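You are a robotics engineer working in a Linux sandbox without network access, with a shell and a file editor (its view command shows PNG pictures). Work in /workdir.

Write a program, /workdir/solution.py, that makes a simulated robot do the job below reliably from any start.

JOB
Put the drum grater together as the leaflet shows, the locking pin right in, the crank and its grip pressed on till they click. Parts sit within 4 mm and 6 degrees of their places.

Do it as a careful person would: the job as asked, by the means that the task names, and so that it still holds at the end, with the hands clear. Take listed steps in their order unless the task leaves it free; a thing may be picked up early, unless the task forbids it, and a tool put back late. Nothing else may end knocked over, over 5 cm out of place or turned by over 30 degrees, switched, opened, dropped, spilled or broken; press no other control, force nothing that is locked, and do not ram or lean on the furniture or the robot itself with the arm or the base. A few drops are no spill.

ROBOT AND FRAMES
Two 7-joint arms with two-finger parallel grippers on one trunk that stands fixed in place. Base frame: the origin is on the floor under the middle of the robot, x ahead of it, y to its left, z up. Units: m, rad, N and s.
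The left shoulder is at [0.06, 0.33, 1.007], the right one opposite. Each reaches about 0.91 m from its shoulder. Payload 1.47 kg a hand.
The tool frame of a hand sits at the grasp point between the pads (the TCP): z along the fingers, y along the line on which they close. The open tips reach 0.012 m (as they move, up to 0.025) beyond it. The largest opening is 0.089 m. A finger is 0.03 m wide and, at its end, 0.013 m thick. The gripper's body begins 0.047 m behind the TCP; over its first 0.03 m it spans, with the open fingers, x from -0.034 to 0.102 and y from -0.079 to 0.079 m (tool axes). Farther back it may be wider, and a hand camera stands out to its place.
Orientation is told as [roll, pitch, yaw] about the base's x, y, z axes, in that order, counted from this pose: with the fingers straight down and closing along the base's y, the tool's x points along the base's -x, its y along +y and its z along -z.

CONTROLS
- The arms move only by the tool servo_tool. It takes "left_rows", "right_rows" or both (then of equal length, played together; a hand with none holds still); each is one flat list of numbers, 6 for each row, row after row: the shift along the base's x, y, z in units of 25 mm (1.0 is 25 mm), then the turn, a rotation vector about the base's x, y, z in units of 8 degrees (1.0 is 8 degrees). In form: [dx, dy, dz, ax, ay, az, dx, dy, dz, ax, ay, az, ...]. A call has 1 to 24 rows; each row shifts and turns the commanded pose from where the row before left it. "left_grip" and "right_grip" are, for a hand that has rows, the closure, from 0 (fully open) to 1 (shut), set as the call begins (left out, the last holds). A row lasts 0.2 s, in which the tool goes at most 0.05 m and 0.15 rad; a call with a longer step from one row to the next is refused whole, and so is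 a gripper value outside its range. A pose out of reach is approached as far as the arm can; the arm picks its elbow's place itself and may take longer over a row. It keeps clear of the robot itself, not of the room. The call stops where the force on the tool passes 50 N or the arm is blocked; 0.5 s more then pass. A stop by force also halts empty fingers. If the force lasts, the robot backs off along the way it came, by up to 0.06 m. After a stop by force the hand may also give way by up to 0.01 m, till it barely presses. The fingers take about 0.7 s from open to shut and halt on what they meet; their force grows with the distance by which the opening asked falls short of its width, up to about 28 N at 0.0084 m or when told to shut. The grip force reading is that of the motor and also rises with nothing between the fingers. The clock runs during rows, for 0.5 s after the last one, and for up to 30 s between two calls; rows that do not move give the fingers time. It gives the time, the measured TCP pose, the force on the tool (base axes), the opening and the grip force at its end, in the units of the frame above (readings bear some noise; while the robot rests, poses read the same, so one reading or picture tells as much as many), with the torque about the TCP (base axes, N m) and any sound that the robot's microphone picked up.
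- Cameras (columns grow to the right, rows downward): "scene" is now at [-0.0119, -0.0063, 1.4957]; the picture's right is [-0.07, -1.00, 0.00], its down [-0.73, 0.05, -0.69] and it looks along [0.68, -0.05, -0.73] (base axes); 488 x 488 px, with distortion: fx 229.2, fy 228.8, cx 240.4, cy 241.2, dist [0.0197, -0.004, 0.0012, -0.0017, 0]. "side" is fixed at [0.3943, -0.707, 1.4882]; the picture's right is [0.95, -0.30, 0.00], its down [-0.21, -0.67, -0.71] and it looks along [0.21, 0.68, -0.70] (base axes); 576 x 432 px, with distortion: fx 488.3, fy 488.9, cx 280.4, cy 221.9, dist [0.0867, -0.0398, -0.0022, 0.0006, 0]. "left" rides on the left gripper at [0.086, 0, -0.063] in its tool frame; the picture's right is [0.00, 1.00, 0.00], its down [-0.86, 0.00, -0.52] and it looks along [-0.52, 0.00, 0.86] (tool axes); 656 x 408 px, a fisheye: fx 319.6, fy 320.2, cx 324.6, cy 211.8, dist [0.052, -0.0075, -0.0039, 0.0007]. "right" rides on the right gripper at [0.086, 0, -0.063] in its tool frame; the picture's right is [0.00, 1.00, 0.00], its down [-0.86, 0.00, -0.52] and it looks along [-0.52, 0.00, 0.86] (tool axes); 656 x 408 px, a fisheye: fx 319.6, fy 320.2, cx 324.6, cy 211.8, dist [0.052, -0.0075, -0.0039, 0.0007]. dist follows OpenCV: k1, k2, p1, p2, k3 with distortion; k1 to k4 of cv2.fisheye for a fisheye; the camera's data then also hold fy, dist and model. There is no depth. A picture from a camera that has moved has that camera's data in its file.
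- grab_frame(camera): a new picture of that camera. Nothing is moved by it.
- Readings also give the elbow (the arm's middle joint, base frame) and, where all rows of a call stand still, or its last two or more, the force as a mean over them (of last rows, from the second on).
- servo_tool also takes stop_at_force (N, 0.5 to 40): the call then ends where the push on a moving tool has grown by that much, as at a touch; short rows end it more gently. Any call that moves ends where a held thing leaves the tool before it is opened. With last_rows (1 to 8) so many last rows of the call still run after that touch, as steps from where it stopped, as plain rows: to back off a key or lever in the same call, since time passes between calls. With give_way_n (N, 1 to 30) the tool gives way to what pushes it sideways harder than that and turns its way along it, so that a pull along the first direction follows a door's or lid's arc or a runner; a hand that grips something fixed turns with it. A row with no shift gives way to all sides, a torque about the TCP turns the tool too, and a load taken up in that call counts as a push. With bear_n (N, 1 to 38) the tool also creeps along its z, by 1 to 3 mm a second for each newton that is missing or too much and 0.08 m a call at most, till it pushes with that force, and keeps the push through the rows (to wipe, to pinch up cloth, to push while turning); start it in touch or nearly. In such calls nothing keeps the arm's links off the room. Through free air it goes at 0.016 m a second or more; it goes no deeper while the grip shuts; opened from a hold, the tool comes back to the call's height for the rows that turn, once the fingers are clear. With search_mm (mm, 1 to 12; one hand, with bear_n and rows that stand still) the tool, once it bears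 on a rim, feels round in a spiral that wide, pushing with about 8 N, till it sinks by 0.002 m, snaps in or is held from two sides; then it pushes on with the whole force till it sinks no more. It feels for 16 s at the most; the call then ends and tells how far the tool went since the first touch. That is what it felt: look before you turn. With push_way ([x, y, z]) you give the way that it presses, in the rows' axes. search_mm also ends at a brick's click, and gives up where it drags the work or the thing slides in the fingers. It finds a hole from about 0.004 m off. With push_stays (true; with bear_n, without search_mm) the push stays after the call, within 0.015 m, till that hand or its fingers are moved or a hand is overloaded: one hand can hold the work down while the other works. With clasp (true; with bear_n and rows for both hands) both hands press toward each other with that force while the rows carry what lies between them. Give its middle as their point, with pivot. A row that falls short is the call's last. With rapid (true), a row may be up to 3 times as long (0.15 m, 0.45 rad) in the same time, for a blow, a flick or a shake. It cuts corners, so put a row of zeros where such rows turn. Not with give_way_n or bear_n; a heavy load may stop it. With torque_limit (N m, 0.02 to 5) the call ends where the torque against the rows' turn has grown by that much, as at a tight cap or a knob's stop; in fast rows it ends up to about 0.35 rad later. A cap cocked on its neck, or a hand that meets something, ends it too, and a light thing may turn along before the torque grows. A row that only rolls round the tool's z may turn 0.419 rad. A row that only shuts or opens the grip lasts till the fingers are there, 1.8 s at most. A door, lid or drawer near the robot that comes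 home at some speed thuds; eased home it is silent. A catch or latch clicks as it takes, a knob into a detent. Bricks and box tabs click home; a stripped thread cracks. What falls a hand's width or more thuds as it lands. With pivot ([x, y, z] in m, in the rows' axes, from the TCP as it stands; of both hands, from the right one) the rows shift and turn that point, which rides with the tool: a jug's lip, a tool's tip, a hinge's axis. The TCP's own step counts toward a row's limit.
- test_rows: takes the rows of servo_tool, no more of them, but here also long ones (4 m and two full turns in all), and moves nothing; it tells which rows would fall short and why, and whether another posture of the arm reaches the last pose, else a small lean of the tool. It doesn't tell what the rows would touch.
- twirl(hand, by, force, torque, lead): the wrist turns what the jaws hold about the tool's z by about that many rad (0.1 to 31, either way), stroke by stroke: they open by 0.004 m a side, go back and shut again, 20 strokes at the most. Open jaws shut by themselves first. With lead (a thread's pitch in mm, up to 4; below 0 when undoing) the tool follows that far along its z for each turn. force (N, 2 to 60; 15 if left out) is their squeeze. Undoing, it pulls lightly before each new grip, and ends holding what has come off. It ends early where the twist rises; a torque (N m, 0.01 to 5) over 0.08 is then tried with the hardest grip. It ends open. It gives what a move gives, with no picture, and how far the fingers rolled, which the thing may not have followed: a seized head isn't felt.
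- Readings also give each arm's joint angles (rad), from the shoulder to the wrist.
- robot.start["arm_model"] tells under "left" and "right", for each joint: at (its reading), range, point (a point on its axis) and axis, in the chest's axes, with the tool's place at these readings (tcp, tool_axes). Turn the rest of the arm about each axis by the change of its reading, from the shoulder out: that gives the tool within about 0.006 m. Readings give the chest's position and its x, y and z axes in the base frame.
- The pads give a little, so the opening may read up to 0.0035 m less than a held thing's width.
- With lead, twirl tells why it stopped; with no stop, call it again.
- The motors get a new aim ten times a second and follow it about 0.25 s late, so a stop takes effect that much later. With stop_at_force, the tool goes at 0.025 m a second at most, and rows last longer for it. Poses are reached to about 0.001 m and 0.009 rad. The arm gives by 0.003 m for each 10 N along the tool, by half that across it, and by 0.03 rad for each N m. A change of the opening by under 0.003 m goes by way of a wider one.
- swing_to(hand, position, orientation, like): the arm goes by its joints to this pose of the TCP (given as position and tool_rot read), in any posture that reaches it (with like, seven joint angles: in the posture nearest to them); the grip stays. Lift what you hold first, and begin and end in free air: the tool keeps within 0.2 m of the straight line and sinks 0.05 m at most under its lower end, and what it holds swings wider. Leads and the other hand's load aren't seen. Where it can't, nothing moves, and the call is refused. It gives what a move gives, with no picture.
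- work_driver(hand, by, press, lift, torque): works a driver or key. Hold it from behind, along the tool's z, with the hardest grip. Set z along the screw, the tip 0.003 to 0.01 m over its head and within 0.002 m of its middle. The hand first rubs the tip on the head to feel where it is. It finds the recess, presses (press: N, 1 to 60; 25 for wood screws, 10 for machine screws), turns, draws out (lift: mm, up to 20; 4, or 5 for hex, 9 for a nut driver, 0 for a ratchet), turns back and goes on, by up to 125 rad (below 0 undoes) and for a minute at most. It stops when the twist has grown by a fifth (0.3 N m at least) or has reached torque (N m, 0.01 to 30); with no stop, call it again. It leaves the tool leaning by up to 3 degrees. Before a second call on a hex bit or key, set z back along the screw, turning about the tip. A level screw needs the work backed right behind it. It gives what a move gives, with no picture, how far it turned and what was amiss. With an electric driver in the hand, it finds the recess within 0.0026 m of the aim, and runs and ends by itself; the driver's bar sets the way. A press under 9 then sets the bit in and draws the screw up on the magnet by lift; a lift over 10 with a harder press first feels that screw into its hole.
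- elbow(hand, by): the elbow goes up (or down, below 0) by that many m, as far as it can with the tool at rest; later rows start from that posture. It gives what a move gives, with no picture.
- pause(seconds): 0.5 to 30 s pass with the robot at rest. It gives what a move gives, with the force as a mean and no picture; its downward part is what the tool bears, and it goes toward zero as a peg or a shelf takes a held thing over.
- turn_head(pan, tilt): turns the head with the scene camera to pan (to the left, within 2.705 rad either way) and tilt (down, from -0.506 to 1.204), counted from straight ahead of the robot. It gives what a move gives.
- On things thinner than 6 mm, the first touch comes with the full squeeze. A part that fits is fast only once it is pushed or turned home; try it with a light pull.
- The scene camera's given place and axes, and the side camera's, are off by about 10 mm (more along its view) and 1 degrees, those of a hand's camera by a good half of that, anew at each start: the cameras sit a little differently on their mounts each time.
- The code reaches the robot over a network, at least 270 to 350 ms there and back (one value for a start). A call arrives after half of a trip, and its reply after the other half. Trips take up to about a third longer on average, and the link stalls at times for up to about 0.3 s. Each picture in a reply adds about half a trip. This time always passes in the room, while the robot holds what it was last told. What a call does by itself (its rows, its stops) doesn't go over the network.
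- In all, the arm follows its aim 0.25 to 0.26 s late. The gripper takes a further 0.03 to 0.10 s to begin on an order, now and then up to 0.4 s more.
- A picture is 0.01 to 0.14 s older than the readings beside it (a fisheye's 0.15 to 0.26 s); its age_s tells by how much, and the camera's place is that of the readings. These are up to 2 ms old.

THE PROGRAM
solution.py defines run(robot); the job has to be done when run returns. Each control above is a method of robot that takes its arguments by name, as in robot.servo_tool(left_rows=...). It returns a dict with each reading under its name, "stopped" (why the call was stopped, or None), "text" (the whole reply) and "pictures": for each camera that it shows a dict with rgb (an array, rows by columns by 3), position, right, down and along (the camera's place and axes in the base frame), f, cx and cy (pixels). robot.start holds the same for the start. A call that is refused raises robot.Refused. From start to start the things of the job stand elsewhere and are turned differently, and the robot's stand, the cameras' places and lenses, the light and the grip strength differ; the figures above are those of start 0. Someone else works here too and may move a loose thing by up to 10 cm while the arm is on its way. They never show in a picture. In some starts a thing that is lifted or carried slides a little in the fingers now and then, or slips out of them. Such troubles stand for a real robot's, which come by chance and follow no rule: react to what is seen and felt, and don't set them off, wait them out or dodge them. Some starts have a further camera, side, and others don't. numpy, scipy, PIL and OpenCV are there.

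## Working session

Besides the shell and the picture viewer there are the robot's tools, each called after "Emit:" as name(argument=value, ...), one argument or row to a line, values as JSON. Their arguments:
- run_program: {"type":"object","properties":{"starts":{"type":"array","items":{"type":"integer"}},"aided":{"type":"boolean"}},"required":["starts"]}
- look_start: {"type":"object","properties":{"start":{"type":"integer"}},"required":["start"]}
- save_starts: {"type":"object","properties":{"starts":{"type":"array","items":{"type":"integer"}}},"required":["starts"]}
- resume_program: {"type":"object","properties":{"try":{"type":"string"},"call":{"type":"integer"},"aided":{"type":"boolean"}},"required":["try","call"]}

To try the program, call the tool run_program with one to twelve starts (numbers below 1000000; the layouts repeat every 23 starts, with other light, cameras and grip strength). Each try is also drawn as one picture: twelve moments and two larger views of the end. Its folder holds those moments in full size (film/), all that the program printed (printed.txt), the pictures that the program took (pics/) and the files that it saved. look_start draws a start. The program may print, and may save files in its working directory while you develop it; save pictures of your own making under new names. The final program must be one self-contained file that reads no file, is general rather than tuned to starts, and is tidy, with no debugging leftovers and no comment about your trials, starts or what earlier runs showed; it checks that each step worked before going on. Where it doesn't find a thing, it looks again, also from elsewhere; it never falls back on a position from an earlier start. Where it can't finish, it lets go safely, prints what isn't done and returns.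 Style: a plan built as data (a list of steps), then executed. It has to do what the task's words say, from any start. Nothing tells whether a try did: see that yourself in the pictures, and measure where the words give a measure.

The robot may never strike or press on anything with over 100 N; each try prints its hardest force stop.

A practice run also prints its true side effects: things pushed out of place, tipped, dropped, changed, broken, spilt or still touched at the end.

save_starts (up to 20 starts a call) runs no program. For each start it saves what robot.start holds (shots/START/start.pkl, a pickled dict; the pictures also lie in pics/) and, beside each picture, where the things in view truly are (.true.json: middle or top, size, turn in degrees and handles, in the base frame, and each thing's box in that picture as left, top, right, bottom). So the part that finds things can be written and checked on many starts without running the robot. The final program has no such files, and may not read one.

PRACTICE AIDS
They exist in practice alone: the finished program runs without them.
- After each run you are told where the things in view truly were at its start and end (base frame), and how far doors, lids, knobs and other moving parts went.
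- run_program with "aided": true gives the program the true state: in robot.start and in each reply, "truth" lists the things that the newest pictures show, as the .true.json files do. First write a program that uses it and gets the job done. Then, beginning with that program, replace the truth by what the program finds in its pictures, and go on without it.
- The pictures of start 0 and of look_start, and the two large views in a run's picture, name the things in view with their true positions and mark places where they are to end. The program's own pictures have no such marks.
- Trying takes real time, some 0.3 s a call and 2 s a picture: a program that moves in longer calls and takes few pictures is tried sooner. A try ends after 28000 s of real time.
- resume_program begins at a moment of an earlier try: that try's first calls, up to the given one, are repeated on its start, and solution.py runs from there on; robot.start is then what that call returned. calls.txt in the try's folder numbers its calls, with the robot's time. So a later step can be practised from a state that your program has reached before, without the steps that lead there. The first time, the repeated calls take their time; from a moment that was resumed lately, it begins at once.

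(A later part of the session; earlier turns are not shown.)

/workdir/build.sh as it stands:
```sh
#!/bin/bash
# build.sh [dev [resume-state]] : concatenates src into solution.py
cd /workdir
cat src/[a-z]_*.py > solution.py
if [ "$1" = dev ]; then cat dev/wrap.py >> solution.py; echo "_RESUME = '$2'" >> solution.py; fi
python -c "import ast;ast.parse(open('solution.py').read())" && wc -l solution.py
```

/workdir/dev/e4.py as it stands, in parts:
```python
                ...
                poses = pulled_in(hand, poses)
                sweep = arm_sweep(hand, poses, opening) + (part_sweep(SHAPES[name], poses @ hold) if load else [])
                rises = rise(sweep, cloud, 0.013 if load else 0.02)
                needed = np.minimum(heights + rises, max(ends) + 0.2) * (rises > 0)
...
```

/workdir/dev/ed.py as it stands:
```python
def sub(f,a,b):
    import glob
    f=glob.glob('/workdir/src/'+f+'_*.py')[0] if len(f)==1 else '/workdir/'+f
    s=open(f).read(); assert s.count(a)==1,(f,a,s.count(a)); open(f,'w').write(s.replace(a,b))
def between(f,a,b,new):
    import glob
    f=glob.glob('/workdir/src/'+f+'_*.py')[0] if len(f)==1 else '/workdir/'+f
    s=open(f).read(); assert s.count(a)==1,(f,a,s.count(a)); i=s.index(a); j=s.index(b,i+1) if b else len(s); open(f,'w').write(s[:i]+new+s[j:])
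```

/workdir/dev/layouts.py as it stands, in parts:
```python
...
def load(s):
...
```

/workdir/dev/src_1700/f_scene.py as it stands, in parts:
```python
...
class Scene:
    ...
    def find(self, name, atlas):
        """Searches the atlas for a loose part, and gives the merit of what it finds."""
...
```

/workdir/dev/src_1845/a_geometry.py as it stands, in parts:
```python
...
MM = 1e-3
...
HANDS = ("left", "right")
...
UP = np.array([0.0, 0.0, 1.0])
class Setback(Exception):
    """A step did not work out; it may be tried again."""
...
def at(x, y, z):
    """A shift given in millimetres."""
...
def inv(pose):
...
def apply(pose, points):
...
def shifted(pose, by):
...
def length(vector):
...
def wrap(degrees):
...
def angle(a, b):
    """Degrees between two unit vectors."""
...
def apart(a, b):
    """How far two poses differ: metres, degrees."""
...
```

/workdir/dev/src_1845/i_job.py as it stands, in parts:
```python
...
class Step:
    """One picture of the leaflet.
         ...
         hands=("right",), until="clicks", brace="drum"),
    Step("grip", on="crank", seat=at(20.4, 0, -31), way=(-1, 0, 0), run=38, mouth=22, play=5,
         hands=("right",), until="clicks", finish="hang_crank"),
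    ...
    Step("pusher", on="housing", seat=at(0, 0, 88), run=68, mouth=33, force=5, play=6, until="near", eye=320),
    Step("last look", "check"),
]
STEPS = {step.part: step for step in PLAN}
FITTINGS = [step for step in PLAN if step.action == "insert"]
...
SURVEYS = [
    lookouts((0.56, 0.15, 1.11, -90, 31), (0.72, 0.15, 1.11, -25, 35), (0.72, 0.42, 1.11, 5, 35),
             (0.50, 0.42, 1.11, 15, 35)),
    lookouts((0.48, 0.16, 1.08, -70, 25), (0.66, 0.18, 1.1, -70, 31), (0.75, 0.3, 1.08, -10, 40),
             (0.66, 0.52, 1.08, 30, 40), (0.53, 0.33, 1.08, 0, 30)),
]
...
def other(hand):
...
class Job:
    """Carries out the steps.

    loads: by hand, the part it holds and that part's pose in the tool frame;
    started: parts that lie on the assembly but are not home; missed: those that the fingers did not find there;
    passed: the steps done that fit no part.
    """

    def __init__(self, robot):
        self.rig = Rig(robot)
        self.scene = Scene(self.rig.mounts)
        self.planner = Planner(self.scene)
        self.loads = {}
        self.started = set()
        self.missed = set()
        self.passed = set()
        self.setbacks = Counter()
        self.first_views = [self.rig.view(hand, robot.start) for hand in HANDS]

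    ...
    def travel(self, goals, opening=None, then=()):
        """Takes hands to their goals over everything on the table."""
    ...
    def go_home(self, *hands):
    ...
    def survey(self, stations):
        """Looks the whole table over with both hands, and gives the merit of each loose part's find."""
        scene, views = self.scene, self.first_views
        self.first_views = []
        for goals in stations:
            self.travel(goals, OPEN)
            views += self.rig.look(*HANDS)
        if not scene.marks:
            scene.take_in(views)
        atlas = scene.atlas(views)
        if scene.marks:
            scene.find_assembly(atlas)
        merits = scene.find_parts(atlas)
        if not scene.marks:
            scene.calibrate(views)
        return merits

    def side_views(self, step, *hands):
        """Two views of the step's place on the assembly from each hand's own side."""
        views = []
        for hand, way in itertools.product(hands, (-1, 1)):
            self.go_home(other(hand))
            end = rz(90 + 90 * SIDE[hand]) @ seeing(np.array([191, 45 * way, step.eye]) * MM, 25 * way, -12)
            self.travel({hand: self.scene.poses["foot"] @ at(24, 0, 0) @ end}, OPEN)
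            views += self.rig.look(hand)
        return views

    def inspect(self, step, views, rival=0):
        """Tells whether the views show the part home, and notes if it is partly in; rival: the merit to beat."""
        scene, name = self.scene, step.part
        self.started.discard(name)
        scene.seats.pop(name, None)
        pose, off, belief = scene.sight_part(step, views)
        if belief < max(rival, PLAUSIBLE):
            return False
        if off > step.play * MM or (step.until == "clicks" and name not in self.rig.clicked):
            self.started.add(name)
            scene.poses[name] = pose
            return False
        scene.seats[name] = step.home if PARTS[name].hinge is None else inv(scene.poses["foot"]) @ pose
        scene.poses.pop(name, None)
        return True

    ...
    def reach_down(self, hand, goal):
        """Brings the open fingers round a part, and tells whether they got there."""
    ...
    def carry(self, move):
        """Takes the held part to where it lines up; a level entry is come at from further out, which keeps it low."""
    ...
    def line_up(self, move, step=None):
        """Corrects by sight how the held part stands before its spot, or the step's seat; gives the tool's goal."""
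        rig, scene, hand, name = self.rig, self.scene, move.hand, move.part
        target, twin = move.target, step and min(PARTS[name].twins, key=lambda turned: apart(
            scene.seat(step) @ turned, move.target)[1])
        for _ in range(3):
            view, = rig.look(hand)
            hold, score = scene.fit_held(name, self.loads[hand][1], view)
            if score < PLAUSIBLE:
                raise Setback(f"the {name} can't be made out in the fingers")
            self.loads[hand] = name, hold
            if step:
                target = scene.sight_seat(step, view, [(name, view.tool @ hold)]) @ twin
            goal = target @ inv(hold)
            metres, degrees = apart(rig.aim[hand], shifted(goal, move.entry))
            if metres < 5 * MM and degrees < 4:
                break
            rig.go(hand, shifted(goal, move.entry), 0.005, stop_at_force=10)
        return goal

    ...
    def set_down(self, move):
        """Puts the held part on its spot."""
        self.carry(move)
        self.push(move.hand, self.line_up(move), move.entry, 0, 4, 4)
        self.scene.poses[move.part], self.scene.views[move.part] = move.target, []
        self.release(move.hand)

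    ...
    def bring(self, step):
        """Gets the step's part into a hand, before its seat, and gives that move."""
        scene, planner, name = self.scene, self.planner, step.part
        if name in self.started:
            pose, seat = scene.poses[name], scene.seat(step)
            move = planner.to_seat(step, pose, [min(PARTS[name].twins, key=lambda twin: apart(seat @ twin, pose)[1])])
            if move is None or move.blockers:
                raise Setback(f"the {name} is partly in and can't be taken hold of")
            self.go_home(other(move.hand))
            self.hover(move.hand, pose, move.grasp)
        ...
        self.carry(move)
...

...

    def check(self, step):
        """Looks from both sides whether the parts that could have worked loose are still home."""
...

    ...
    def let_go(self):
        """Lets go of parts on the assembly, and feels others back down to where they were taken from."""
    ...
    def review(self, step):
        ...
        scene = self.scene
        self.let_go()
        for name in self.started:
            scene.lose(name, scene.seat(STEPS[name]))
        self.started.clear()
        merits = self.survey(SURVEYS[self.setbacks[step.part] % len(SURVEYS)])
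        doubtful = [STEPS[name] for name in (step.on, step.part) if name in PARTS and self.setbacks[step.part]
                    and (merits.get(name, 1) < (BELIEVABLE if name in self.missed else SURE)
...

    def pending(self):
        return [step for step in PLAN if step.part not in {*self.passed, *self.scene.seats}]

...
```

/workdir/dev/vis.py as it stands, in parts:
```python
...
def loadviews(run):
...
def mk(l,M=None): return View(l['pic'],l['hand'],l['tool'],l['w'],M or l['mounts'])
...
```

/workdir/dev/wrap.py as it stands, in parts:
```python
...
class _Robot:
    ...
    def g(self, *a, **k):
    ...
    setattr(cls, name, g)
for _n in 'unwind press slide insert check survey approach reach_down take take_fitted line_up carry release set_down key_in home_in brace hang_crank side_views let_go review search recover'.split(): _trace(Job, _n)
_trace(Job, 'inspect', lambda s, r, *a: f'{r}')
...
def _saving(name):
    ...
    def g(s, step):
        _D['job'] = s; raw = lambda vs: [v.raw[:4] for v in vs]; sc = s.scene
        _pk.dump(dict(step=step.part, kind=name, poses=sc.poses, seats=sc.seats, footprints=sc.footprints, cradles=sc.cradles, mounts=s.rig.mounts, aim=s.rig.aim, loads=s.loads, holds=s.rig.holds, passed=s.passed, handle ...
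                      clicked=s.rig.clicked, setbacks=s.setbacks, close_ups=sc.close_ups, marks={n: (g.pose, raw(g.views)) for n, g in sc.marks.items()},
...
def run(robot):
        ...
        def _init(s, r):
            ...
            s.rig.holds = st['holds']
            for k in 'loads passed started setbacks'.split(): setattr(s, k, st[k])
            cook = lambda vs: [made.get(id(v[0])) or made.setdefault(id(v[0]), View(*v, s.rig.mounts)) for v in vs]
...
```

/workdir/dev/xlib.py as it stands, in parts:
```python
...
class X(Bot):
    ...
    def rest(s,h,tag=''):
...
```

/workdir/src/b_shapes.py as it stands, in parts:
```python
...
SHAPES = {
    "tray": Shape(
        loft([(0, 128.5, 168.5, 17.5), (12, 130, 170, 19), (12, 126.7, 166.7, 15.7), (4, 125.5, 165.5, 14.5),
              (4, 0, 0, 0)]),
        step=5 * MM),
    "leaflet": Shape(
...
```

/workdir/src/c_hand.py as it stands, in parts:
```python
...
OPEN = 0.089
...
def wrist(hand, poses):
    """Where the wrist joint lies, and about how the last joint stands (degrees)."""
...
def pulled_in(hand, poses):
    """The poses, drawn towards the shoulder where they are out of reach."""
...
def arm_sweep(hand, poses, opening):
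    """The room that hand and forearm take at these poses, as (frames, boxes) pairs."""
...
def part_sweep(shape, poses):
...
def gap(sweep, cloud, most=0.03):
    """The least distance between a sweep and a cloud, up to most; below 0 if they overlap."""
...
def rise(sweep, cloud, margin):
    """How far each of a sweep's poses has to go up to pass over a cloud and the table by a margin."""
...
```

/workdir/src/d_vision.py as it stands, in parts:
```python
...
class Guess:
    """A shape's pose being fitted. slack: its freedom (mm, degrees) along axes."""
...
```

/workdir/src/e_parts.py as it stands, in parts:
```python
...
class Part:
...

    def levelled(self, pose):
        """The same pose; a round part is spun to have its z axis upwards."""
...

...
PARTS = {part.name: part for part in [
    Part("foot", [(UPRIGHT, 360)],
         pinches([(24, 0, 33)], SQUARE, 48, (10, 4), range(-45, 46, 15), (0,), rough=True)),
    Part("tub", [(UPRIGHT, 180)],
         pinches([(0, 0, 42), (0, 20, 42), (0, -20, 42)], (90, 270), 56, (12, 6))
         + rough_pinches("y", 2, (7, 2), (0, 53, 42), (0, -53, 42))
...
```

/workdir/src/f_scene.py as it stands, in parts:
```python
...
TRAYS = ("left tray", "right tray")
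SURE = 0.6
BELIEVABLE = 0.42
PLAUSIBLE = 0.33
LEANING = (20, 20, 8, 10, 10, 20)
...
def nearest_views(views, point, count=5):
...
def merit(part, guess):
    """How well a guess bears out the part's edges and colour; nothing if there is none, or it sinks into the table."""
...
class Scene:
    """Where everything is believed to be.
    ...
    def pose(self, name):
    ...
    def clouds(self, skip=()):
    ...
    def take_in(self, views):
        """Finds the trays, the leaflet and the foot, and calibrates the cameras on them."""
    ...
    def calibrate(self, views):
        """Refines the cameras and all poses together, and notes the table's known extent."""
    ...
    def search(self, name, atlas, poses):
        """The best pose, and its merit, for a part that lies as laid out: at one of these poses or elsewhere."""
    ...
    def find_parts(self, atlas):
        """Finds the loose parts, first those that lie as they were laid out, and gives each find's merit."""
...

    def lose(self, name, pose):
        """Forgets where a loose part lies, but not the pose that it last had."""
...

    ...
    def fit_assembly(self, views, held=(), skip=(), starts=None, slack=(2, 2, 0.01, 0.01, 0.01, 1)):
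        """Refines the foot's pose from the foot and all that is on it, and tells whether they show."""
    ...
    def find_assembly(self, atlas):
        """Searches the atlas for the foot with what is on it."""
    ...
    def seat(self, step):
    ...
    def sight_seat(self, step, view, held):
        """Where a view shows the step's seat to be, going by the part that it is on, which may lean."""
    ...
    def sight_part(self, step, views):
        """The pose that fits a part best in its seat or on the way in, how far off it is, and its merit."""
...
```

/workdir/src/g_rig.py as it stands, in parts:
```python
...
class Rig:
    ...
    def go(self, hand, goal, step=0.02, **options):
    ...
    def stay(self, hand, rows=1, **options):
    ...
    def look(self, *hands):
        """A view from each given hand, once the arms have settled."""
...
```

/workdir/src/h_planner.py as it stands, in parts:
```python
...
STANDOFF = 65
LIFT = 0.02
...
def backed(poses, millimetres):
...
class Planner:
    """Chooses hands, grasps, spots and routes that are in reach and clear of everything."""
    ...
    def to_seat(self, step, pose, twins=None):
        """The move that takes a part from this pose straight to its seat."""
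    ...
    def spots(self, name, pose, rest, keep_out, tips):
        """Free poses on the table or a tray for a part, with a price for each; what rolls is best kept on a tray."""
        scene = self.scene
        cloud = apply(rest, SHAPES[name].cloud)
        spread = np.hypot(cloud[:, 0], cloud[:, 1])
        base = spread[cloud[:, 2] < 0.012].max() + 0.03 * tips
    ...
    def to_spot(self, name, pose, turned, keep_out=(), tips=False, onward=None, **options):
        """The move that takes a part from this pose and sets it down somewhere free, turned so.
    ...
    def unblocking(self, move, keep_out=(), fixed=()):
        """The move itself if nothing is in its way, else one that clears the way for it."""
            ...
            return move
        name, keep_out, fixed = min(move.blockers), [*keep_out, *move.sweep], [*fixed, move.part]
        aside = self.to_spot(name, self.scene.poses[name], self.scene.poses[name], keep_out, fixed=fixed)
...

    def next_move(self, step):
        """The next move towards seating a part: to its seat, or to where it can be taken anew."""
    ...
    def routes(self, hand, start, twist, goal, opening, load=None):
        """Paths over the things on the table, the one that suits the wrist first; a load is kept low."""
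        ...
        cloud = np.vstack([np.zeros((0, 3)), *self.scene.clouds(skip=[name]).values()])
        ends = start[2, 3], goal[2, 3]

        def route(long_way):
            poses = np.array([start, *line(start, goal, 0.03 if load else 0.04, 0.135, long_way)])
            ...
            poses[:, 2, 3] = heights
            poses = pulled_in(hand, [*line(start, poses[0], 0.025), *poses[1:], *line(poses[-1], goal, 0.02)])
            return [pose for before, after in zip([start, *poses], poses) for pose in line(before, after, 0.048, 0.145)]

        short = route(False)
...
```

```bash
cd /workdir/dev; cat > t51.py <<'EOF'
from vis import *
for s in (26,37,40):
    poses,fp,cr,M=pickle.load(open(f'/tmp/scene{s}.pkl','rb')); S=Scene(M); S.poses,S.footprints,S.cradles=poses,fp,cr; PL=Planner(S)
    S.poses,S.seats,m=pickle.load(open(f'/tmp/moves{s}.pkl','rb'))[-1]
    start=shifted(S.poses[m.part]@m.grasp.pose,UP*LIFT); goal=shifted(m.target@m.grasp.pose,m.entry); hold=inv(m.grasp.pose)
    R=next(PL.routes(m.hand,start,wrist(m.hand,start)[1],goal,m.grasp.width,(m.part,hold))); print(s,m.hand,start[:3,3]*1e3,goal[:3,3]*1e3,np.degrees(np.arccos(-start[2,2])))
    for p in [start]+R:
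        P=p[None]; sw=arm_sweep(m.hand,P,m.grasp.width)+part_sweep(SHAPES[m.part],P@hold); g={n:round(gap(sw,c)*1e3) for n,c in S.clouds(skip=[m.part]).items()}
        print('  ',p[:3,3]*1e3,{n:v for n,v in g.items() if v<20})
EOF
python t51.py
```

```text
26 right [ 495.  -147.9  844.5] [ 580.   -51.  1060.5] 0.00016488223784938508
   [ 495.  -147.9  844.5] {'foot': 18, 'drum': 10, 'hopper': 7, 'crank': 3, 'housing': 5}
   [ 495.  -147.9  865.9] {'hopper': 5, 'crank': 17, 'housing': 12}
   [ 495.  -147.9  887.2] {'hopper': 5, 'housing': 12}
   [ 495.  -147.9  908.6] {'hopper': 5}
   [ 495.  -147.9  929.9] {'hopper': 17}
   [ 495.  -147.9  951.3] {}
   [ 495.  -147.9  972.6] {}
   [ 504.5 -137.1 1001.3] {}
   [ 513.9 -126.3 1029.9] {}
   [ 523.4 -115.6 1058.5] {}
   [ 532.8 -104.8 1058.5] {'hopper': 13}
   [ 542.2  -94.  1058.5] {'hopper': 13}
   [ 551.7  -83.3 1058.5] {'hopper': 13}
   [ 561.1  -72.5 1058.5] {'hopper': 13}
   [ 570.6  -61.7 1058.5] {'hopper': 13}
   [ 580.   -51.  1060.5] {'hopper': 17}
   [ 580.   -51.  1060.5] {'hopper': 17}
37 right [496.5 -86.2 844.1] [ 600.   -56.1 1060.1] 15.000210162113017
   [496.5 -86.2 844.1] {'foot': 15, 'drum': 18, 'hopper': 5, 'crank': 17, 'housing': 9}
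   [496.5 -86.2 867.8] {'hopper': 4, 'housing': 10}
   [496.5 -86.2 891.6] {'hopper': 3}
   [496.5 -86.2 915.3] {'hopper': 11}
   [496.5 -86.2 939. ] {}
   [496.5 -86.2 962.8] {}
   [496.5 -86.2 986.5] {}
   [ 508.   -82.8 1010.4] {}
   [ 519.5  -79.5 1034.4] {}
   [ 531.   -76.2 1058.3] {}
   [ 542.5  -72.8 1058.4] {'hopper': 14}
   [ 554.   -69.5 1058.4] {'hopper': 13}
   [ 565.5  -66.1 1058.4] {'hopper': 13}
   [ 577.   -62.8 1058.4] {'hopper': 13}
   [ 588.5  -59.4 1058.4] {'hopper': 13}
   [ 600.   -56.1 1060.1] {'hopper': 17}
   [ 600.   -56.1 1060.1] {'hopper': 17}
40 right [ 410.4 -105.8  844.5] [ 520.    13.6 1060.5] 6.50998906185151e-05
   [ 410.4 -105.8  844.5] {'right tray': 16, 'drum': 16, 'hopper': 16, 'crank': 8, 'housing': 7}
   [ 410.4 -105.8  865.6] {'hopper': 6, 'housing': 15}
   [ 410.4 -105.8  886.7] {'hopper': 6}
   [ 410.4 -105.8  907.8] {'hopper': 6}
   [ 410.4 -105.8  928.9] {'hopper': 16}
   [421.4 -93.9 961.3] {}
   [432.4 -81.9 993.7] {}
   [ 443.3  -70.  1026.1] {}
   [ 454.3  -58.  1058.5] {}
   [ 465.2  -46.1 1058.5] {'hopper': 18}
   [ 476.2  -34.2 1058.5] {'hopper': 13}
   [ 487.1  -22.2 1058.5] {'hopper': 13}
   [ 498.1  -10.3 1058.5] {'hopper': 13}
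   [ 509.     1.7 1058.5] {'hopper': 13}
   [ 520.    13.6 1060.5] {'hopper': 17}
   [ 520.    13.6 1060.5] {'hopper': 17}
```

```bash
cd /workdir/dev; sed -n 20,60p vis.py; cat sv.py; cat > t52.py <<'EOF'
from vis import *
def surveys(run):
    L=loadviews(run); i=0
    while i<len(L):
        j=i
        while j<len(L) and L[j]['tag'].startswith('survey') and j-i<10 and (j==i or L[j]['n']-L[j-1]['n']<25): j+=1
        if j-i>=8: yield L,i,j; i=j
        else: i+=1
if __name__=='__main__':
  for run in sys.argv[1:]:
    for L,i,j in list(surveys(run))[:4]:
        l=L[j-1]
        if not l['seats']: continue
        S=Scene(l['mounts']); S.poses,S.seats=dict(l['poses']),dict(l['seats']); V=[mk(x,l['mounts']) for x in L[i:j]]; out=[]
        T={t['name'].split()[-1]:t for x in L[:j] for t in x['truth'] or []}
        S.fit_assembly(nearest_views(V,S.poses['foot'][:3,3],4),slack=Guess.slack)
        for n in S.seats:
            if n in ('column','housing'): continue
            p,off,b=S.sight_part(STEPS[n],nearest_views(V,S.pose(n)[:3,3],4)); e=length(apply(S.pose(n),SHAPES[n].middle)-T[n]['centre'])
            out.append(f"{n} {b:.2f} off{off*1e3:.0f} (true {e*1e3:.0f})")
        print(run,i,' | '.join(out),flush=True)
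EOF
export OMP_NUM_THREADS=1 OPENBLAS_NUM_THREADS=1; (timeout 560 python t52.py 032_start7{7,8,9} 032_start8{0,1,2} > /tmp/a.txt 2>&1 &  timeout 560 python t52.py 033_start84 030_start{66,67,68,69,70} > /tmp/b.txt 2>&1; wait); cat /tmp/a.txt /tmp/b.txt
```

```text
def overlay(v,items,Z=2,mask=True):
    im=cv2.resize((255*(np.clip((v.tone/22)**2-20,0,255)/255)**.75).astype(np.uint8),None,fx=Z,fy=Z,interpolation=cv2.INTER_CUBIC)
    if mask: im[cv2.resize(v.free,None,fx=Z,fy=Z,interpolation=cv2.INTER_NEAREST)==0,1]//=2
    for s,X in items:
        i=Guess(s,X,[]).visible(v)
        for a in (v.pixel(apply(X,s.points[i]))+.5)*Z-.5: cv2.circle(im,tuple(np.round(a*8).astype(int)),6,(0,255,0),-1,cv2.LINE_AA,3)
    return im
def save(im,n='a'): cv2.imwrite(f'/workdir/pics/{n}.png',im[:,:,::-1])
def crop(v,s,X,size=330,draw=True,r=None):
    c=apply(X,s.middle); p=v.pixel(c); r=r or 1.15*s.radius/length(c-v.eye)*330; Z=size/(2*r)
    A=np.array([[Z,0,size/2-Z*p[0]],[0,Z,size/2-Z*p[1]]]); im=cv2.warpAffine((255*(np.clip((v.tone/22)**2-20,0,255)/255)**.7).astype(np.uint8),A,(size,size),flags=cv2.INTER_CUBIC)
    if draw:
        for a in v.pixel(apply(X,s.points[Guess(s,X,[]).visible(v)]))@A[:,:2].T+A[:,2]: cv2.circle(im,tuple(np.round(a*8).astype(int)),7,(0,255,0),-1,cv2.LINE_AA,3)
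    return im
def grid(T,n):
    T=T+[T[0]*0]*(-len(T)%n); return np.vstack([np.hstack(T[i:i+n]) for i in range(0,len(T),n)])
def loadviews(run):
    L=[]
    for name in sorted(glob.glob(f'/workdir/runs/{run}/views*.pkl')):
        with open(name,'rb') as f:
            while True:
                try: L.append(pickle.load(f))
                except EOFError: break
    return L
def mk(l,M=None): return View(l['pic'],l['hand'],l['tool'],l['w'],M or l['mounts'])
def scene_of(l):
    S=Scene(l['mounts']); S.poses,S.seats=dict(l['poses']),dict(l['seats']); return S
def shot(l,Z=1,draw=True):
    v=mk(l); S=scene_of(l); items=[(shape_of(n),S.pose(n)) for n in {*S.poses,*S.seats} if n not in [a for a,_ in l['loads'].values()] and n in PARTS]
    items+=[(SHAPES[n],v.tool@h) for hand,(n,h) in l['loads'].items() if hand==v.hand]
    im=overlay(v,items if draw else [],Z,False); cv2.putText(im,f"{l['n']} {l['tag']}",(5,15),0,.5,(255,255,0),1); return im
from vis import *
# sv.py run Z draw idx...
L=loadviews(sys.argv[1]); Z=int(sys.argv[2]); save(grid([shot(L[int(i)],Z,sys.argv[3]=='1') for i in sys.argv[4:]],2 if Z==1 else 1))
032_start77 52 tub 0.72 off1 (true 1) | pin 0.68 off2 (true 2) | drum 0.69 off2 (true 2)
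032_start77 67 tub 0.71 off1 (true 1) | pin 0.72 off3 (true 3) | drum 0.76 off3 (true 2)
032_start78 19 tub 0.37 off7 (true 22)
032_start78 33 tub 0.38 off8 (true 22)
032_start78 45 tub 0.38 off7 (true 22)
032_start79 23 tub 0.71 off1 (true 1)
032_start79 47 tub 0.73 off1 (true 0) | pin 0.63 off2 (true 2)
032_start80 26 tub 0.69 off1 (true 2)
032_start80 54 tub 0.69 off1 (true 1) | pin 0.58 off2 (true 3) | drum 0.78 off4 (true 5)
032_start80 85 tub 0.69 off1 (true 1) | pin 0.58 off1 (true 2) | drum 0.81 off2 (true 2) | crank 0.52 off3 (true 1) | grip 0.77 off1 (true 2) | hopper 0.64 off0 (true 1)
032_start81 30 tub 0.70 off1 (true 1) | pin 0.68 off2 (true 3)
032_start81 58 tub 0.68 off1 (true 1) | pin 0.69 off3 (true 3) | drum 0.77 off2 (true 2) | crank 0.77 off3 (true 1)
032_start82 27 tub 0.73 off1 (true 1)
032_start82 60 tub 0.73 off1 (true 1) | pin 0.64 off2 (true 1) | drum 0.78 off2 (true 3) | crank 0.80 off2 (true 1) | grip 0.79 off1 (true 2)
033_start84 30 tub 0.76 off1 (true 1)
033_start84 68 tub 0.75 off2 (true 2) | pin 0.64 off2 (true 3) | drum 0.80 off5 (true 5) | crank 0.34 off6 (true 3)
```

```bash
cd /workdir/dev; python sv.py 032_start78 1 1 27 28 29 30
```

```text
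(no output)
```

View /workdir/pics/a.png

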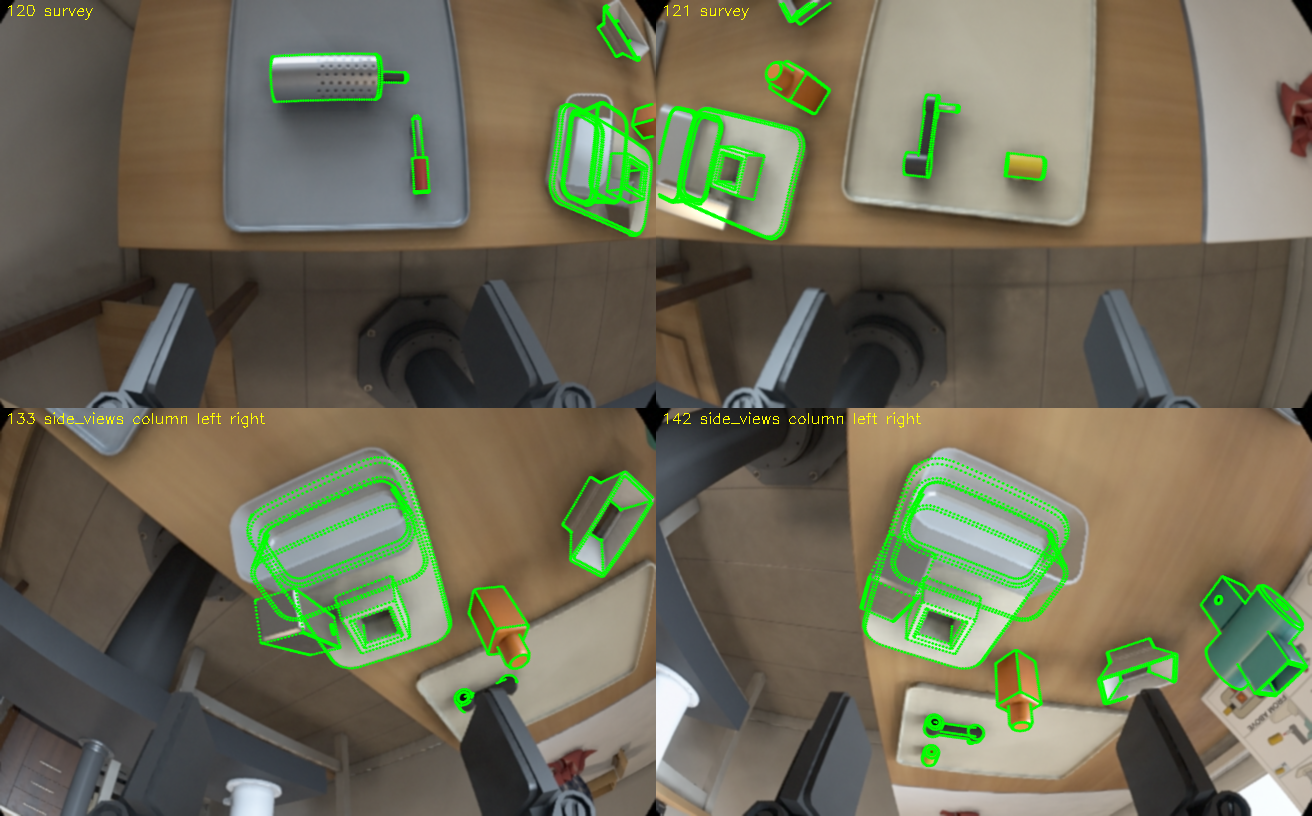

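```bash
cd /workdir/dev; cat > t53.py <<'EOF'
from t52 import *
for run in sys.argv[1:]:
    for L,i,j in list(surveys(run))[1:7]:
        l=L[j-1]
        S=Scene(l['mounts']); S.poses,S.seats=dict(l['poses']),dict(l['seats']); V=[mk(x,l['mounts']) for x in L[i:j]]; out=[]
        T={t['name'].split()[-1]:t for x in L[:j] for t in x['truth'] or []}
        S.fit_assembly(nearest_views(V,S.poses['foot'][:3,3],4),slack=Guess.slack)
        for st in FITTINGS:
            n=st.part
            if st.on!='foot' and st.on not in S.seats: continue
            if n in S.seats and (n in('tub','pin') or any(STEPS[o].on==n for o in S.seats)): continue
            p,off,b=S.sight_part(st,nearest_views(V,S.seat(st)[:3,3],4)); e=length(apply(S.seat(st),SHAPES[n].middle)-T[n]['centre'])
            out.append(f"{n.upper() if e<0.008 else n} {b:.2f} o{off*1e3:.0f}"+(f"(true {e*1e3:.0f})" if 0.008<e<0.08 else ''))
        print(run[-2:],i,' | '.join(out),flush=True)
EOF
export OMP_NUM_THREADS=1 OPENBLAS_NUM_THREADS=1; (timeout 560 python t53.py 032_start7{7,8,9} 032_start8{0,1,2} > /tmp/a.txt 2>&1 &  timeout 560 python t53.py 033_start84 031_start7{2,4,6} > /tmp/b.txt 2>&1; wait); cat /tmp/a.txt /tmp/b.txt
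```

```text
77 18 tub 0.43 o6 | column 0.33 o10
77 52 DRUM 0.69 o2 | crank 0.26 o12 | hopper 0.34 o2 | pusher 0.17 o3
77 67 DRUM 0.76 o3 | crank 0.35 o6 | hopper 0.36 o1 | pusher 0.25 o31
77 107 GRIP 0.74 o1 | hopper 0.37 o3 | pusher 0.16 o4
78 19 column 0.37 o11(true 62)
78 33 column 0.35 o2(true 62)
78 45 column 0.31 o6(true 62)
78 59 column 0.34 o3(true 62)
78 71 column 0.34 o10(true 62)
79 23 COLUMN 0.74 o0 | housing 0.12 o3
79 47 drum 0.44 o19 | hopper 0.28 o2 | pusher 0.20 o30
80 26 HOUSING 0.71 o1 | pin 0.16 o3 | drum 0.34 o16 | hopper 0.33 o1 | pusher 0.24 o26
80 54 DRUM 0.78 o4 | crank 0.30 o7 | hopper 0.36 o8 | pusher 0.22 o15
80 85 GRIP 0.77 o1 | HOPPER 0.64 o0 | pusher 0.17 o13
80 99 GRIP 0.79 o1 | HOPPER 0.70 o1 | pusher 0.25 o6
80 111 GRIP 0.76 o1 | HOPPER 0.65 o0 | pusher 0.15 o6
80 125 GRIP 0.80 o1 | HOPPER 0.72 o1 | pusher 0.24 o6
81 30 drum 0.24 o24 | hopper 0.26 o2 | pusher 0.18 o5
81 58 crank 0.76 o3(true 10) | grip 0.11 o3 | hopper 0.26 o1 | pusher 0.19 o6
82 27 HOUSING 0.73 o1 | pin 0.20 o10 | drum 0.47 o24 | hopper 0.30 o2 | pusher 0.17 o23
82 60 GRIP 0.79 o1 | hopper 0.34 o1 | pusher 0.15 o2
84 30 COLUMN 0.77 o1 | housing 0.16 o4
84 68 CRANK 0.34 o6 | GRIP 0.71 o5 | hopper 0.45 o2 | pusher 0.62 o32
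```

```bash
cd /workdir; python - <<'EOF'
import re,glob,collections,numpy as np
D=collections.defaultdict(list)
for f in sorted(glob.glob('runs/029*/log.txt')+glob.glob('runs/03[023]*/log.txt')):
    prev=''
    for line in open(f):
        w=line.split()
        if len(w)>2 and w[2] in('release','side_views','check','brace'): prev=w[2] if not(prev=='check' and w[2]=='side_views') else 'check'
        m=re.search(r'sight_part (\w+) -> off([\d.]+) merit([\d.]+) .*true\[(.*?)\]',line)
        if m:
            t=np.linalg.norm([float(x) for x in m[4].split()]); D[m[1],prev,t<9].append(float(m[3]))
for k in sorted(D): print(k,len(D[k]),np.round(sorted(D[k])[:6] if k[2] else sorted(D[k])[-6:],2),'med',np.median(D[k]))
EOF
```

```text
(no output)
```

```bash
cd /workdir; grep -h "sight_part" runs/033_start83/log.txt | head -3; python - <<'EOF'
import re,glob,collections,numpy as np
D=collections.defaultdict(list)
for f in sorted(glob.glob('runs/029*/log.txt')+glob.glob('runs/03[023]*/log.txt')):
    prev=''
    for line in open(f):
        w=line.split()
        if len(w)>2 and w[2] in('release','side_views','check','brace'): prev=w[2] if not(prev=='check' and w[2]=='side_views') else 'check'
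        m=re.search(r'sight_part (\w+) +-> off([\d.]+) merit([\d.]+) .*true\[(.*?)\]',line)
        if m:
            t=np.linalg.norm([float(x) for x in m[4].split()]); D[m[1],prev,bool(t<9)].append(float(m[3]))
for k in sorted(D): print(k,len(D[k]),np.round(sorted(D[k])[:6] if k[2] else sorted(D[k])[-6:],2),'med',np.median(D[k]))
EOF
```

```text
 70   155s     sight_part tub  -> off1.2 merit0.85 est[-0.  -0.8 -0.9] true[ 0. -1.  0.] tilt0 [0s]
 92   195s     sight_part column  -> off0.7 merit0.79 est[-0.  -0.1 -0.7] true[ 0.  -0.2  0. ] tilt0 [0s]
137   281s     sight_part housing  -> off1.1 merit0.63 est[-0.8  0.3 -0.6] true[ 0.  -0.2  0. ] tilt0 [1s]
('column', 'release', True) 18 [0.69 0.75 0.76 0.76 0.76 0.77] med 0.78
('column', 'side_views', False) 5 [0.28 0.28 0.29 0.3  0.3 ] med 0.29
('crank', 'check', True) 13 [0.39 0.39 0.41 0.47 0.47 0.48] med 0.48
('crank', 'side_views', False) 21 [0.68 0.68 0.68 0.68 0.7  0.71] med 0.66
('crank', 'side_views', True) 2 [0.4  0.64] med 0.52
('drum', 'brace', True) 15 [0.61 0.63 0.63 0.64 0.64 0.65] med 0.66
('drum', 'check', True) 13 [0.51 0.54 0.55 0.57 0.57 0.57] med 0.58
('drum', 'release', True) 15 [0.59 0.6  0.61 0.63 0.64 0.65] med 0.66
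('drum', 'side_views', True) 1 [0.6] med 0.6
('grip', 'check', True) 13 [0.56 0.61 0.62 0.62 0.63 0.63] med 0.64
('grip', 'release', True) 15 [0.6  0.62 0.63 0.63 0.65 0.66] med 0.68
('grip', 'side_views', True) 2 [0.64 0.66] med 0.65
('hopper', 'check', True) 12 [0.6  0.63 0.63 0.67 0.68 0.68] med 0.68
('hopper', 'release', True) 14 [0.48 0.5  0.52 0.56 0.59 0.6 ] med 0.62
('hopper', 'side_views', False) 5 [0.47 0.49 0.5  0.51 0.51] med 0.5
('housing', 'release', True) 17 [0.59 0.6  0.63 0.63 0.66 0.7 ] med 0.73
('housing', 'side_views', False) 6 [0.11 0.11 0.12 0.12 0.13 0.13] med 0.12
('housing', 'side_views', True) 2 [0.7  0.77] med 0.735
('pin', 'check', True) 13 [0.63 0.64 0.67 0.67 0.69 0.7 ] med 0.7
('pin', 'release', True) 16 [0.7  0.71 0.71 0.71 0.73 0.73] med 0.74
('pin', 'side_views', False) 1 [0.15] med 0.15
('pin', 'side_views', True) 3 [0.73 0.74 0.76] med 0.74
('pusher', 'release', True) 14 [0.51 0.63 0.72 0.72 0.73 0.73] med 0.74
('pusher', 'side_views', False) 5 [0.17 0.18 0.18 0.18 0.18] med 0.18
('pusher', 'side_views', True) 2 [0. 0.] med 0.0
('tub', 'check', True) 13 [0.61 0.63 0.63 0.65 0.66 0.66] med 0.67
('tub', 'release', True) 20 [0.57 0.7  0.71 0.72 0.74 0.75] med 0.765
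('tub', 'side_views', False) 1 [0.34] med 0.34
```

```bash
cd /workdir/dev; cat > e5.py <<'EOF'
from ed import *
# parts
sub('e','''    def levelled(self, pose):''','''    def twin_nearest(self, pose, other):
        """The twin that brings a pose nearest to another."""
        return min(self.twins, key=lambda twin: apart(pose @ twin, other)[1])

    def levelled(self, pose):''')
# scene
sub('f','''SURE = 0.6
BELIEVABLE''','''SURE = 0.6
SEATED = 0.48
BELIEVABLE''')
sub('f','''    def lose(self, name, pose):''','''    def lies_at(self, name, pose):
        """Whether a loose part is believed to have about this pose."""
        if name not in self.poses:
            return False
        metres, degrees = apart(pose @ PARTS[name].twin_nearest(pose, self.poses[name]), self.poses[name])
        return metres < 5 * MM and degrees < 10

    def lose(self, name, pose):''')
# planner
between('h','        name, keep_out, fixed = min(move.blockers)','    def next_move','''        name, keep_out = min(move.blockers), [*keep_out, *move.sweep]
        pose = self.scene.poses[name]
        tips = all(angle(rest[2, :3], pose[2, :3]) > 10 for rest, _ in PARTS[name].rests)
        aside = self.to_spot(name, pose, pose, keep_out, tips, fixed=[*fixed, move.part])
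        if aside is None and not fixed:
            aside = self.to_spot(name, pose, pose, keep_out, tips)
        if aside is None:
            self.failures[move.hand, id(move.grasp)] += 2
            raise Setback(f"the {name} is in the way of the {move.part} and can't be moved")
        return self.unblocking(aside, keep_out, [*fixed, move.part])

''')
sub('h','''        ends = start[2, 3], goal[2, 3]

        def route''','''
        def sweep(poses):
            return arm_sweep(hand, poses, opening) + (part_sweep(SHAPES[name], poses @ hold) if load else [])

        overhung = gap(sweep(np.array(line(start, shifted(start, UP * 0.15), 0.02))), cloud) < 2 * MM
        lead = [start, *line(start, backed(start, 50), 0.01)] if overhung else [start]
        start, ends = lead[-1], (lead[-1][2, 3], goal[2, 3])

        def route''')
sub('h','''                sweep = arm_sweep(hand, poses, opening) + (part_sweep(SHAPES[name], poses @ hold) if load else [])
                rises = rise(sweep, cloud''','''                rises = rise(sweep(poses), cloud''')
sub('h','''            poses = pulled_in(hand, [*line(start, poses[0], 0.025), *poses[1:], *line(poses[-1], goal, 0.02)])
            return [pose for before, after in zip([start, *poses], poses) for pose in line(before, after, 0.048, 0.145)]
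''','''            poses = [*lead[1:], *line(start, poses[0], 0.025), *poses[1:], *line(poses[-1], goal, 0.02)]
            poses = [lead[0], *pulled_in(hand, poses)]
            return [pose for before, after in zip(poses, poses[1:]) for pose in line(before, after, 0.048, 0.145)]
''')
# job
sub('i','''run=38, mouth=22, play=5,''','''run=38, mouth=22, play=8,''')
sub('i','''    Step("last look", "check"),''','''    Step("crank straight down", "plumb", on="housing", seat=at(91, 0, 3.3) @ PARTS["grip"].grasps[0].pose, play=2.5,
         hands=("right",)),
    Step("last look", "check"),''')
sub('i','''    started: parts that lie on the assembly but are not home; missed: those that the fingers did not find there;
    passed: the steps done that fit no part.''','''    brought: the parts that were on their way to the assembly; started: those that lie on it but are not home;
    missed: those that the fingers did not find there; passed: the steps done that fit no part.''')
sub('i','''        self.started = set()
''','''        self.brought = set()
        self.started = set()
''')
between('i','''        """Looks the whole table over''','    def side_views','''        """Looks the whole table over with both hands, and gives the merit of each loose part's find."""
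        scene, views = self.scene, self.first_views
        self.first_views = []
        for goals in stations:
            self.travel(goals, OPEN)
            views += self.rig.look(*HANDS)
        if not scene.marks:
            scene.take_in(views)
            merits = scene.find_parts(scene.atlas(views))
            scene.calibrate(views)
            return merits
        atlas = scene.atlas(views)
        scene.find_assembly(atlas)
        for step in reversed(FITTINGS):
            uppermost = step.part in scene.seats and all(STEPS[name].on != step.part for name in scene.seats)
            if step.part in self.started or uppermost and not self.inspect(step, views, SEATED):
                scene.lose(step.part, scene.seat(step))
        self.started.clear()
        merits = scene.find_parts(atlas)
        self.find_fitted(views, merits)
        return merits

    def find_fitted(self, views, merits):
        """Looks which parts are on the assembly after all; merits: those of their finds elsewhere."""
        for step in FITTINGS:
            if step.part in self.brought - set(self.scene.seats) and step.on in ("foot", *self.scene.seats):
                least = SURE if step.part in self.missed else SEATED if PARTS[step.part].hinge is None else PLAUSIBLE
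                self.inspect(step, views, least, merits.get(step.part, 0))

''')
between('i','    def inspect(self','        if off > step.play','''    def inspect(self, step, views, least=PLAUSIBLE, rival=0):
        """Tells whether the views show the part home, and notes if it is partly in.

        least: the merit that this takes; rival: the merit of the part's find as a loose one.
        """
        scene, name = self.scene, step.part
        self.started.discard(name)
        scene.seats.pop(name, None)
        pose, off, belief = scene.sight_part(step, nearest_views(views, scene.seat(step)[:3, 3], 4))
        if belief < least or (belief < rival and not scene.lies_at(name, pose)):
            return False
''')
sub('i','''        target, twin = move.target, step and min(PARTS[name].twins, key=lambda turned: apart(
            scene.seat(step) @ turned, move.target)[1])
''','''        target, twin = move.target, step and PARTS[name].twin_nearest(scene.seat(step), move.target)
''')
sub('i','''            pose, seat = scene.poses[name], scene.seat(step)
            move = planner.to_seat(step, pose, [min(PARTS[name].twins, key=lambda twin: apart(seat @ twin, pose)[1])])
''','''            pose = scene.poses[name]
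            move = planner.to_seat(step, pose, [PARTS[name].twin_nearest(scene.seat(step), pose)])
''')
sub('i','''        self.carry(move)
        return move
''','''        self.brought.add(name)
        self.carry(move)
        return move
''')
sub('i','''    def check(self, step):''','''    def plumb(self, step):
        """Makes the crank hang straight down: the fingers close round its grip, just short of a squeeze."""
        rig, scene, (hand,) = self.rig, self.scene, step.hands
        self.go_home(other(hand))
        self.travel({hand: backed(scene.seat(step), STANDOFF)}, 0.07)
        view, = rig.look(hand)
        for _ in range(3):
            goal = scene.sight_seat(step, view, ())
            if self.reach_down(hand, goal):
                for opening in (0.035, PARTS["grip"].grasps[0].width + MM, 0.07):
                    rig.stay(hand, opening=opening)
                scene.seats.update({name: STEPS[name].home for name in ("crank", "grip")})
            rig.go(hand, backed(goal, STANDOFF), 0.008)
            view, = rig.look(hand)
            pose, _, belief = scene.sight_part(STEPS["grip"], [view])
            if belief > SEATED and abs((inv(scene.poses["foot"]) @ pose)[1, 3]) < step.play * MM:
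                self.passed.add(step.part)
                return
        raise Setback("it does not stay there")

    def check(self, step):''')
between('i','''        scene = self.scene
        self.let_go()
        for name in self.started''','    def pending','''        self.let_go()
        merits = self.survey(SURVEYS[self.setbacks[step.part] % len(SURVEYS)])
        if self.brought - {*self.scene.poses, *self.scene.seats}:
            self.find_fitted(self.side_views(step, *HANDS), merits)

''')
sub('dev/wrap.py',"'unwind press slide","'unwind plumb press slide")
sub('dev/wrap.py',"started=s.started,","started=s.started, brought=s.brought,")
sub('dev/wrap.py',"'loads passed started setbacks'","'loads passed started brought setbacks'")
EOF
python e5.py; cd ..; ./build.sh dev; awk 'length > 120 {print FILENAME": "FNR": "length}' src/*.py; cd dev; timeout 300 python t47.py 23 26 37 40
```

```text
2376 solution.py
0 17s tub* 26/29 tub 58/63 col 50/60 hou* 43/65 hou 71/128 pin 66/88 dru 62/122 cra 64/134 gri 35/72 hop 113/217 pus 115/236
3 10s tub 34/56 col 70/79 hou 60/130 pin 61/88 dru 62/122 cra 53/134 gri 34/72 hop 132/217 g5 pus 177/236
14 8s tub 39/56 col 52/79 hou* 26/29 hou 57/128 pin 59/90 dru 59/122 cra 55/134 gri 35/72 hop 150/217 g5 pus 147/236
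17 5s tub 35/56 col 53/79 hou 80/128 pin* 26/29 pin 61/88 dru 59/122 cra 78/134 gri 37/72 hop 145/217 g6 pus 178/236
{'tub*': array([26., 29., 29.]), 'rows': array([16., 14., 41.]), 'tub': array([42., 58., 56.]), 'column': array([56., 74., 60.]), 'housing*': array([35., 47., 29.]), 'housing': array([ 67., 128., 128.]), 'pin': array([62., 88., 88.]), 'drum': array([ 61., 122., 122.]), 'crank': array([ 63., 134., 134.]), 'grip': array([35., 72., 72.]), 'hopper': array([135., 217., 217.]), 'pusher': array([154., 236., 236.]), 'pin*': array([26., 29., 29.])}
```

```bash
cd /workdir; ls; ls src dev; wc -l src/*.py; cat build.sh; cat dev/drops.txt
```

```text
build.sh
dev
dims.pkl
dims_1.pkl
dims_2.2.pkl
pics
runs
shots
solution.py
src
start0
tab.py
dev:
L
S
armblob.py
cal.pkl
cal11.pkl
cam.py
dims.py
dims2.py
dims3.py
drops.txt
drp.py
e1.py
e2.py
e3.py
e4.py
e5.py
e6.py
e7.py
e8.py
e9.py
ed.py
falls
geo.py
kin.py
layouts.py
mlib.py
models0.py
mont.py
ortho.py
rect.py
src_1700
src_1845
survey0.py
sv.py
t1.py
t10.py
t11.py
t12.py
t13.py
t14.py
t15.py
t16.py
t17.py
t18.py
t19.py
t2.py
t20.py
t21.py
t22.py
t23.py
t24.py
t25.py
t26.py
t27.py
t28.py
t3.py
t30.py
t31.py
t32.py
t33.py
t4.py
t40.py
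t41.py
t42.py
t43.py
t44.py
t45.py
t46.py
t47.py
t48.py
t5.py
t50.py
t51.py
t52.py
t53.py
t6.py
t7.py
t8.py
t9.py
tl.py
vis.py
wrap.py
xlib.py
zoom.py

src:
a_geometry.py
b_shapes.py
c_hand.py
d_vision.py
e_parts.py
f_scene.py
g_rig.py
h_planner.py
i_job.py
   137 src/a_geometry.py
   133 src/b_shapes.py
   113 src/c_hand.py
   268 src/d_vision.py
   192 src/e_parts.py
   344 src/f_scene.py
   121 src/g_rig.py
   320 src/h_planner.py
   585 src/i_job.py
  2213 total
#!/bin/bash
# build.sh [dev [resume-state]] : concatenates src into solution.py
cd /workdir
cat src/[a-z]_*.py > solution.py
if [ "$1" = dev ]; then cat dev/wrap.py >> solution.py; echo "_RESUME = '$2'" >> solution.py; fi
python -c "import ast;ast.parse(open('solution.py').read())" && wc -l solution.py
{}
```

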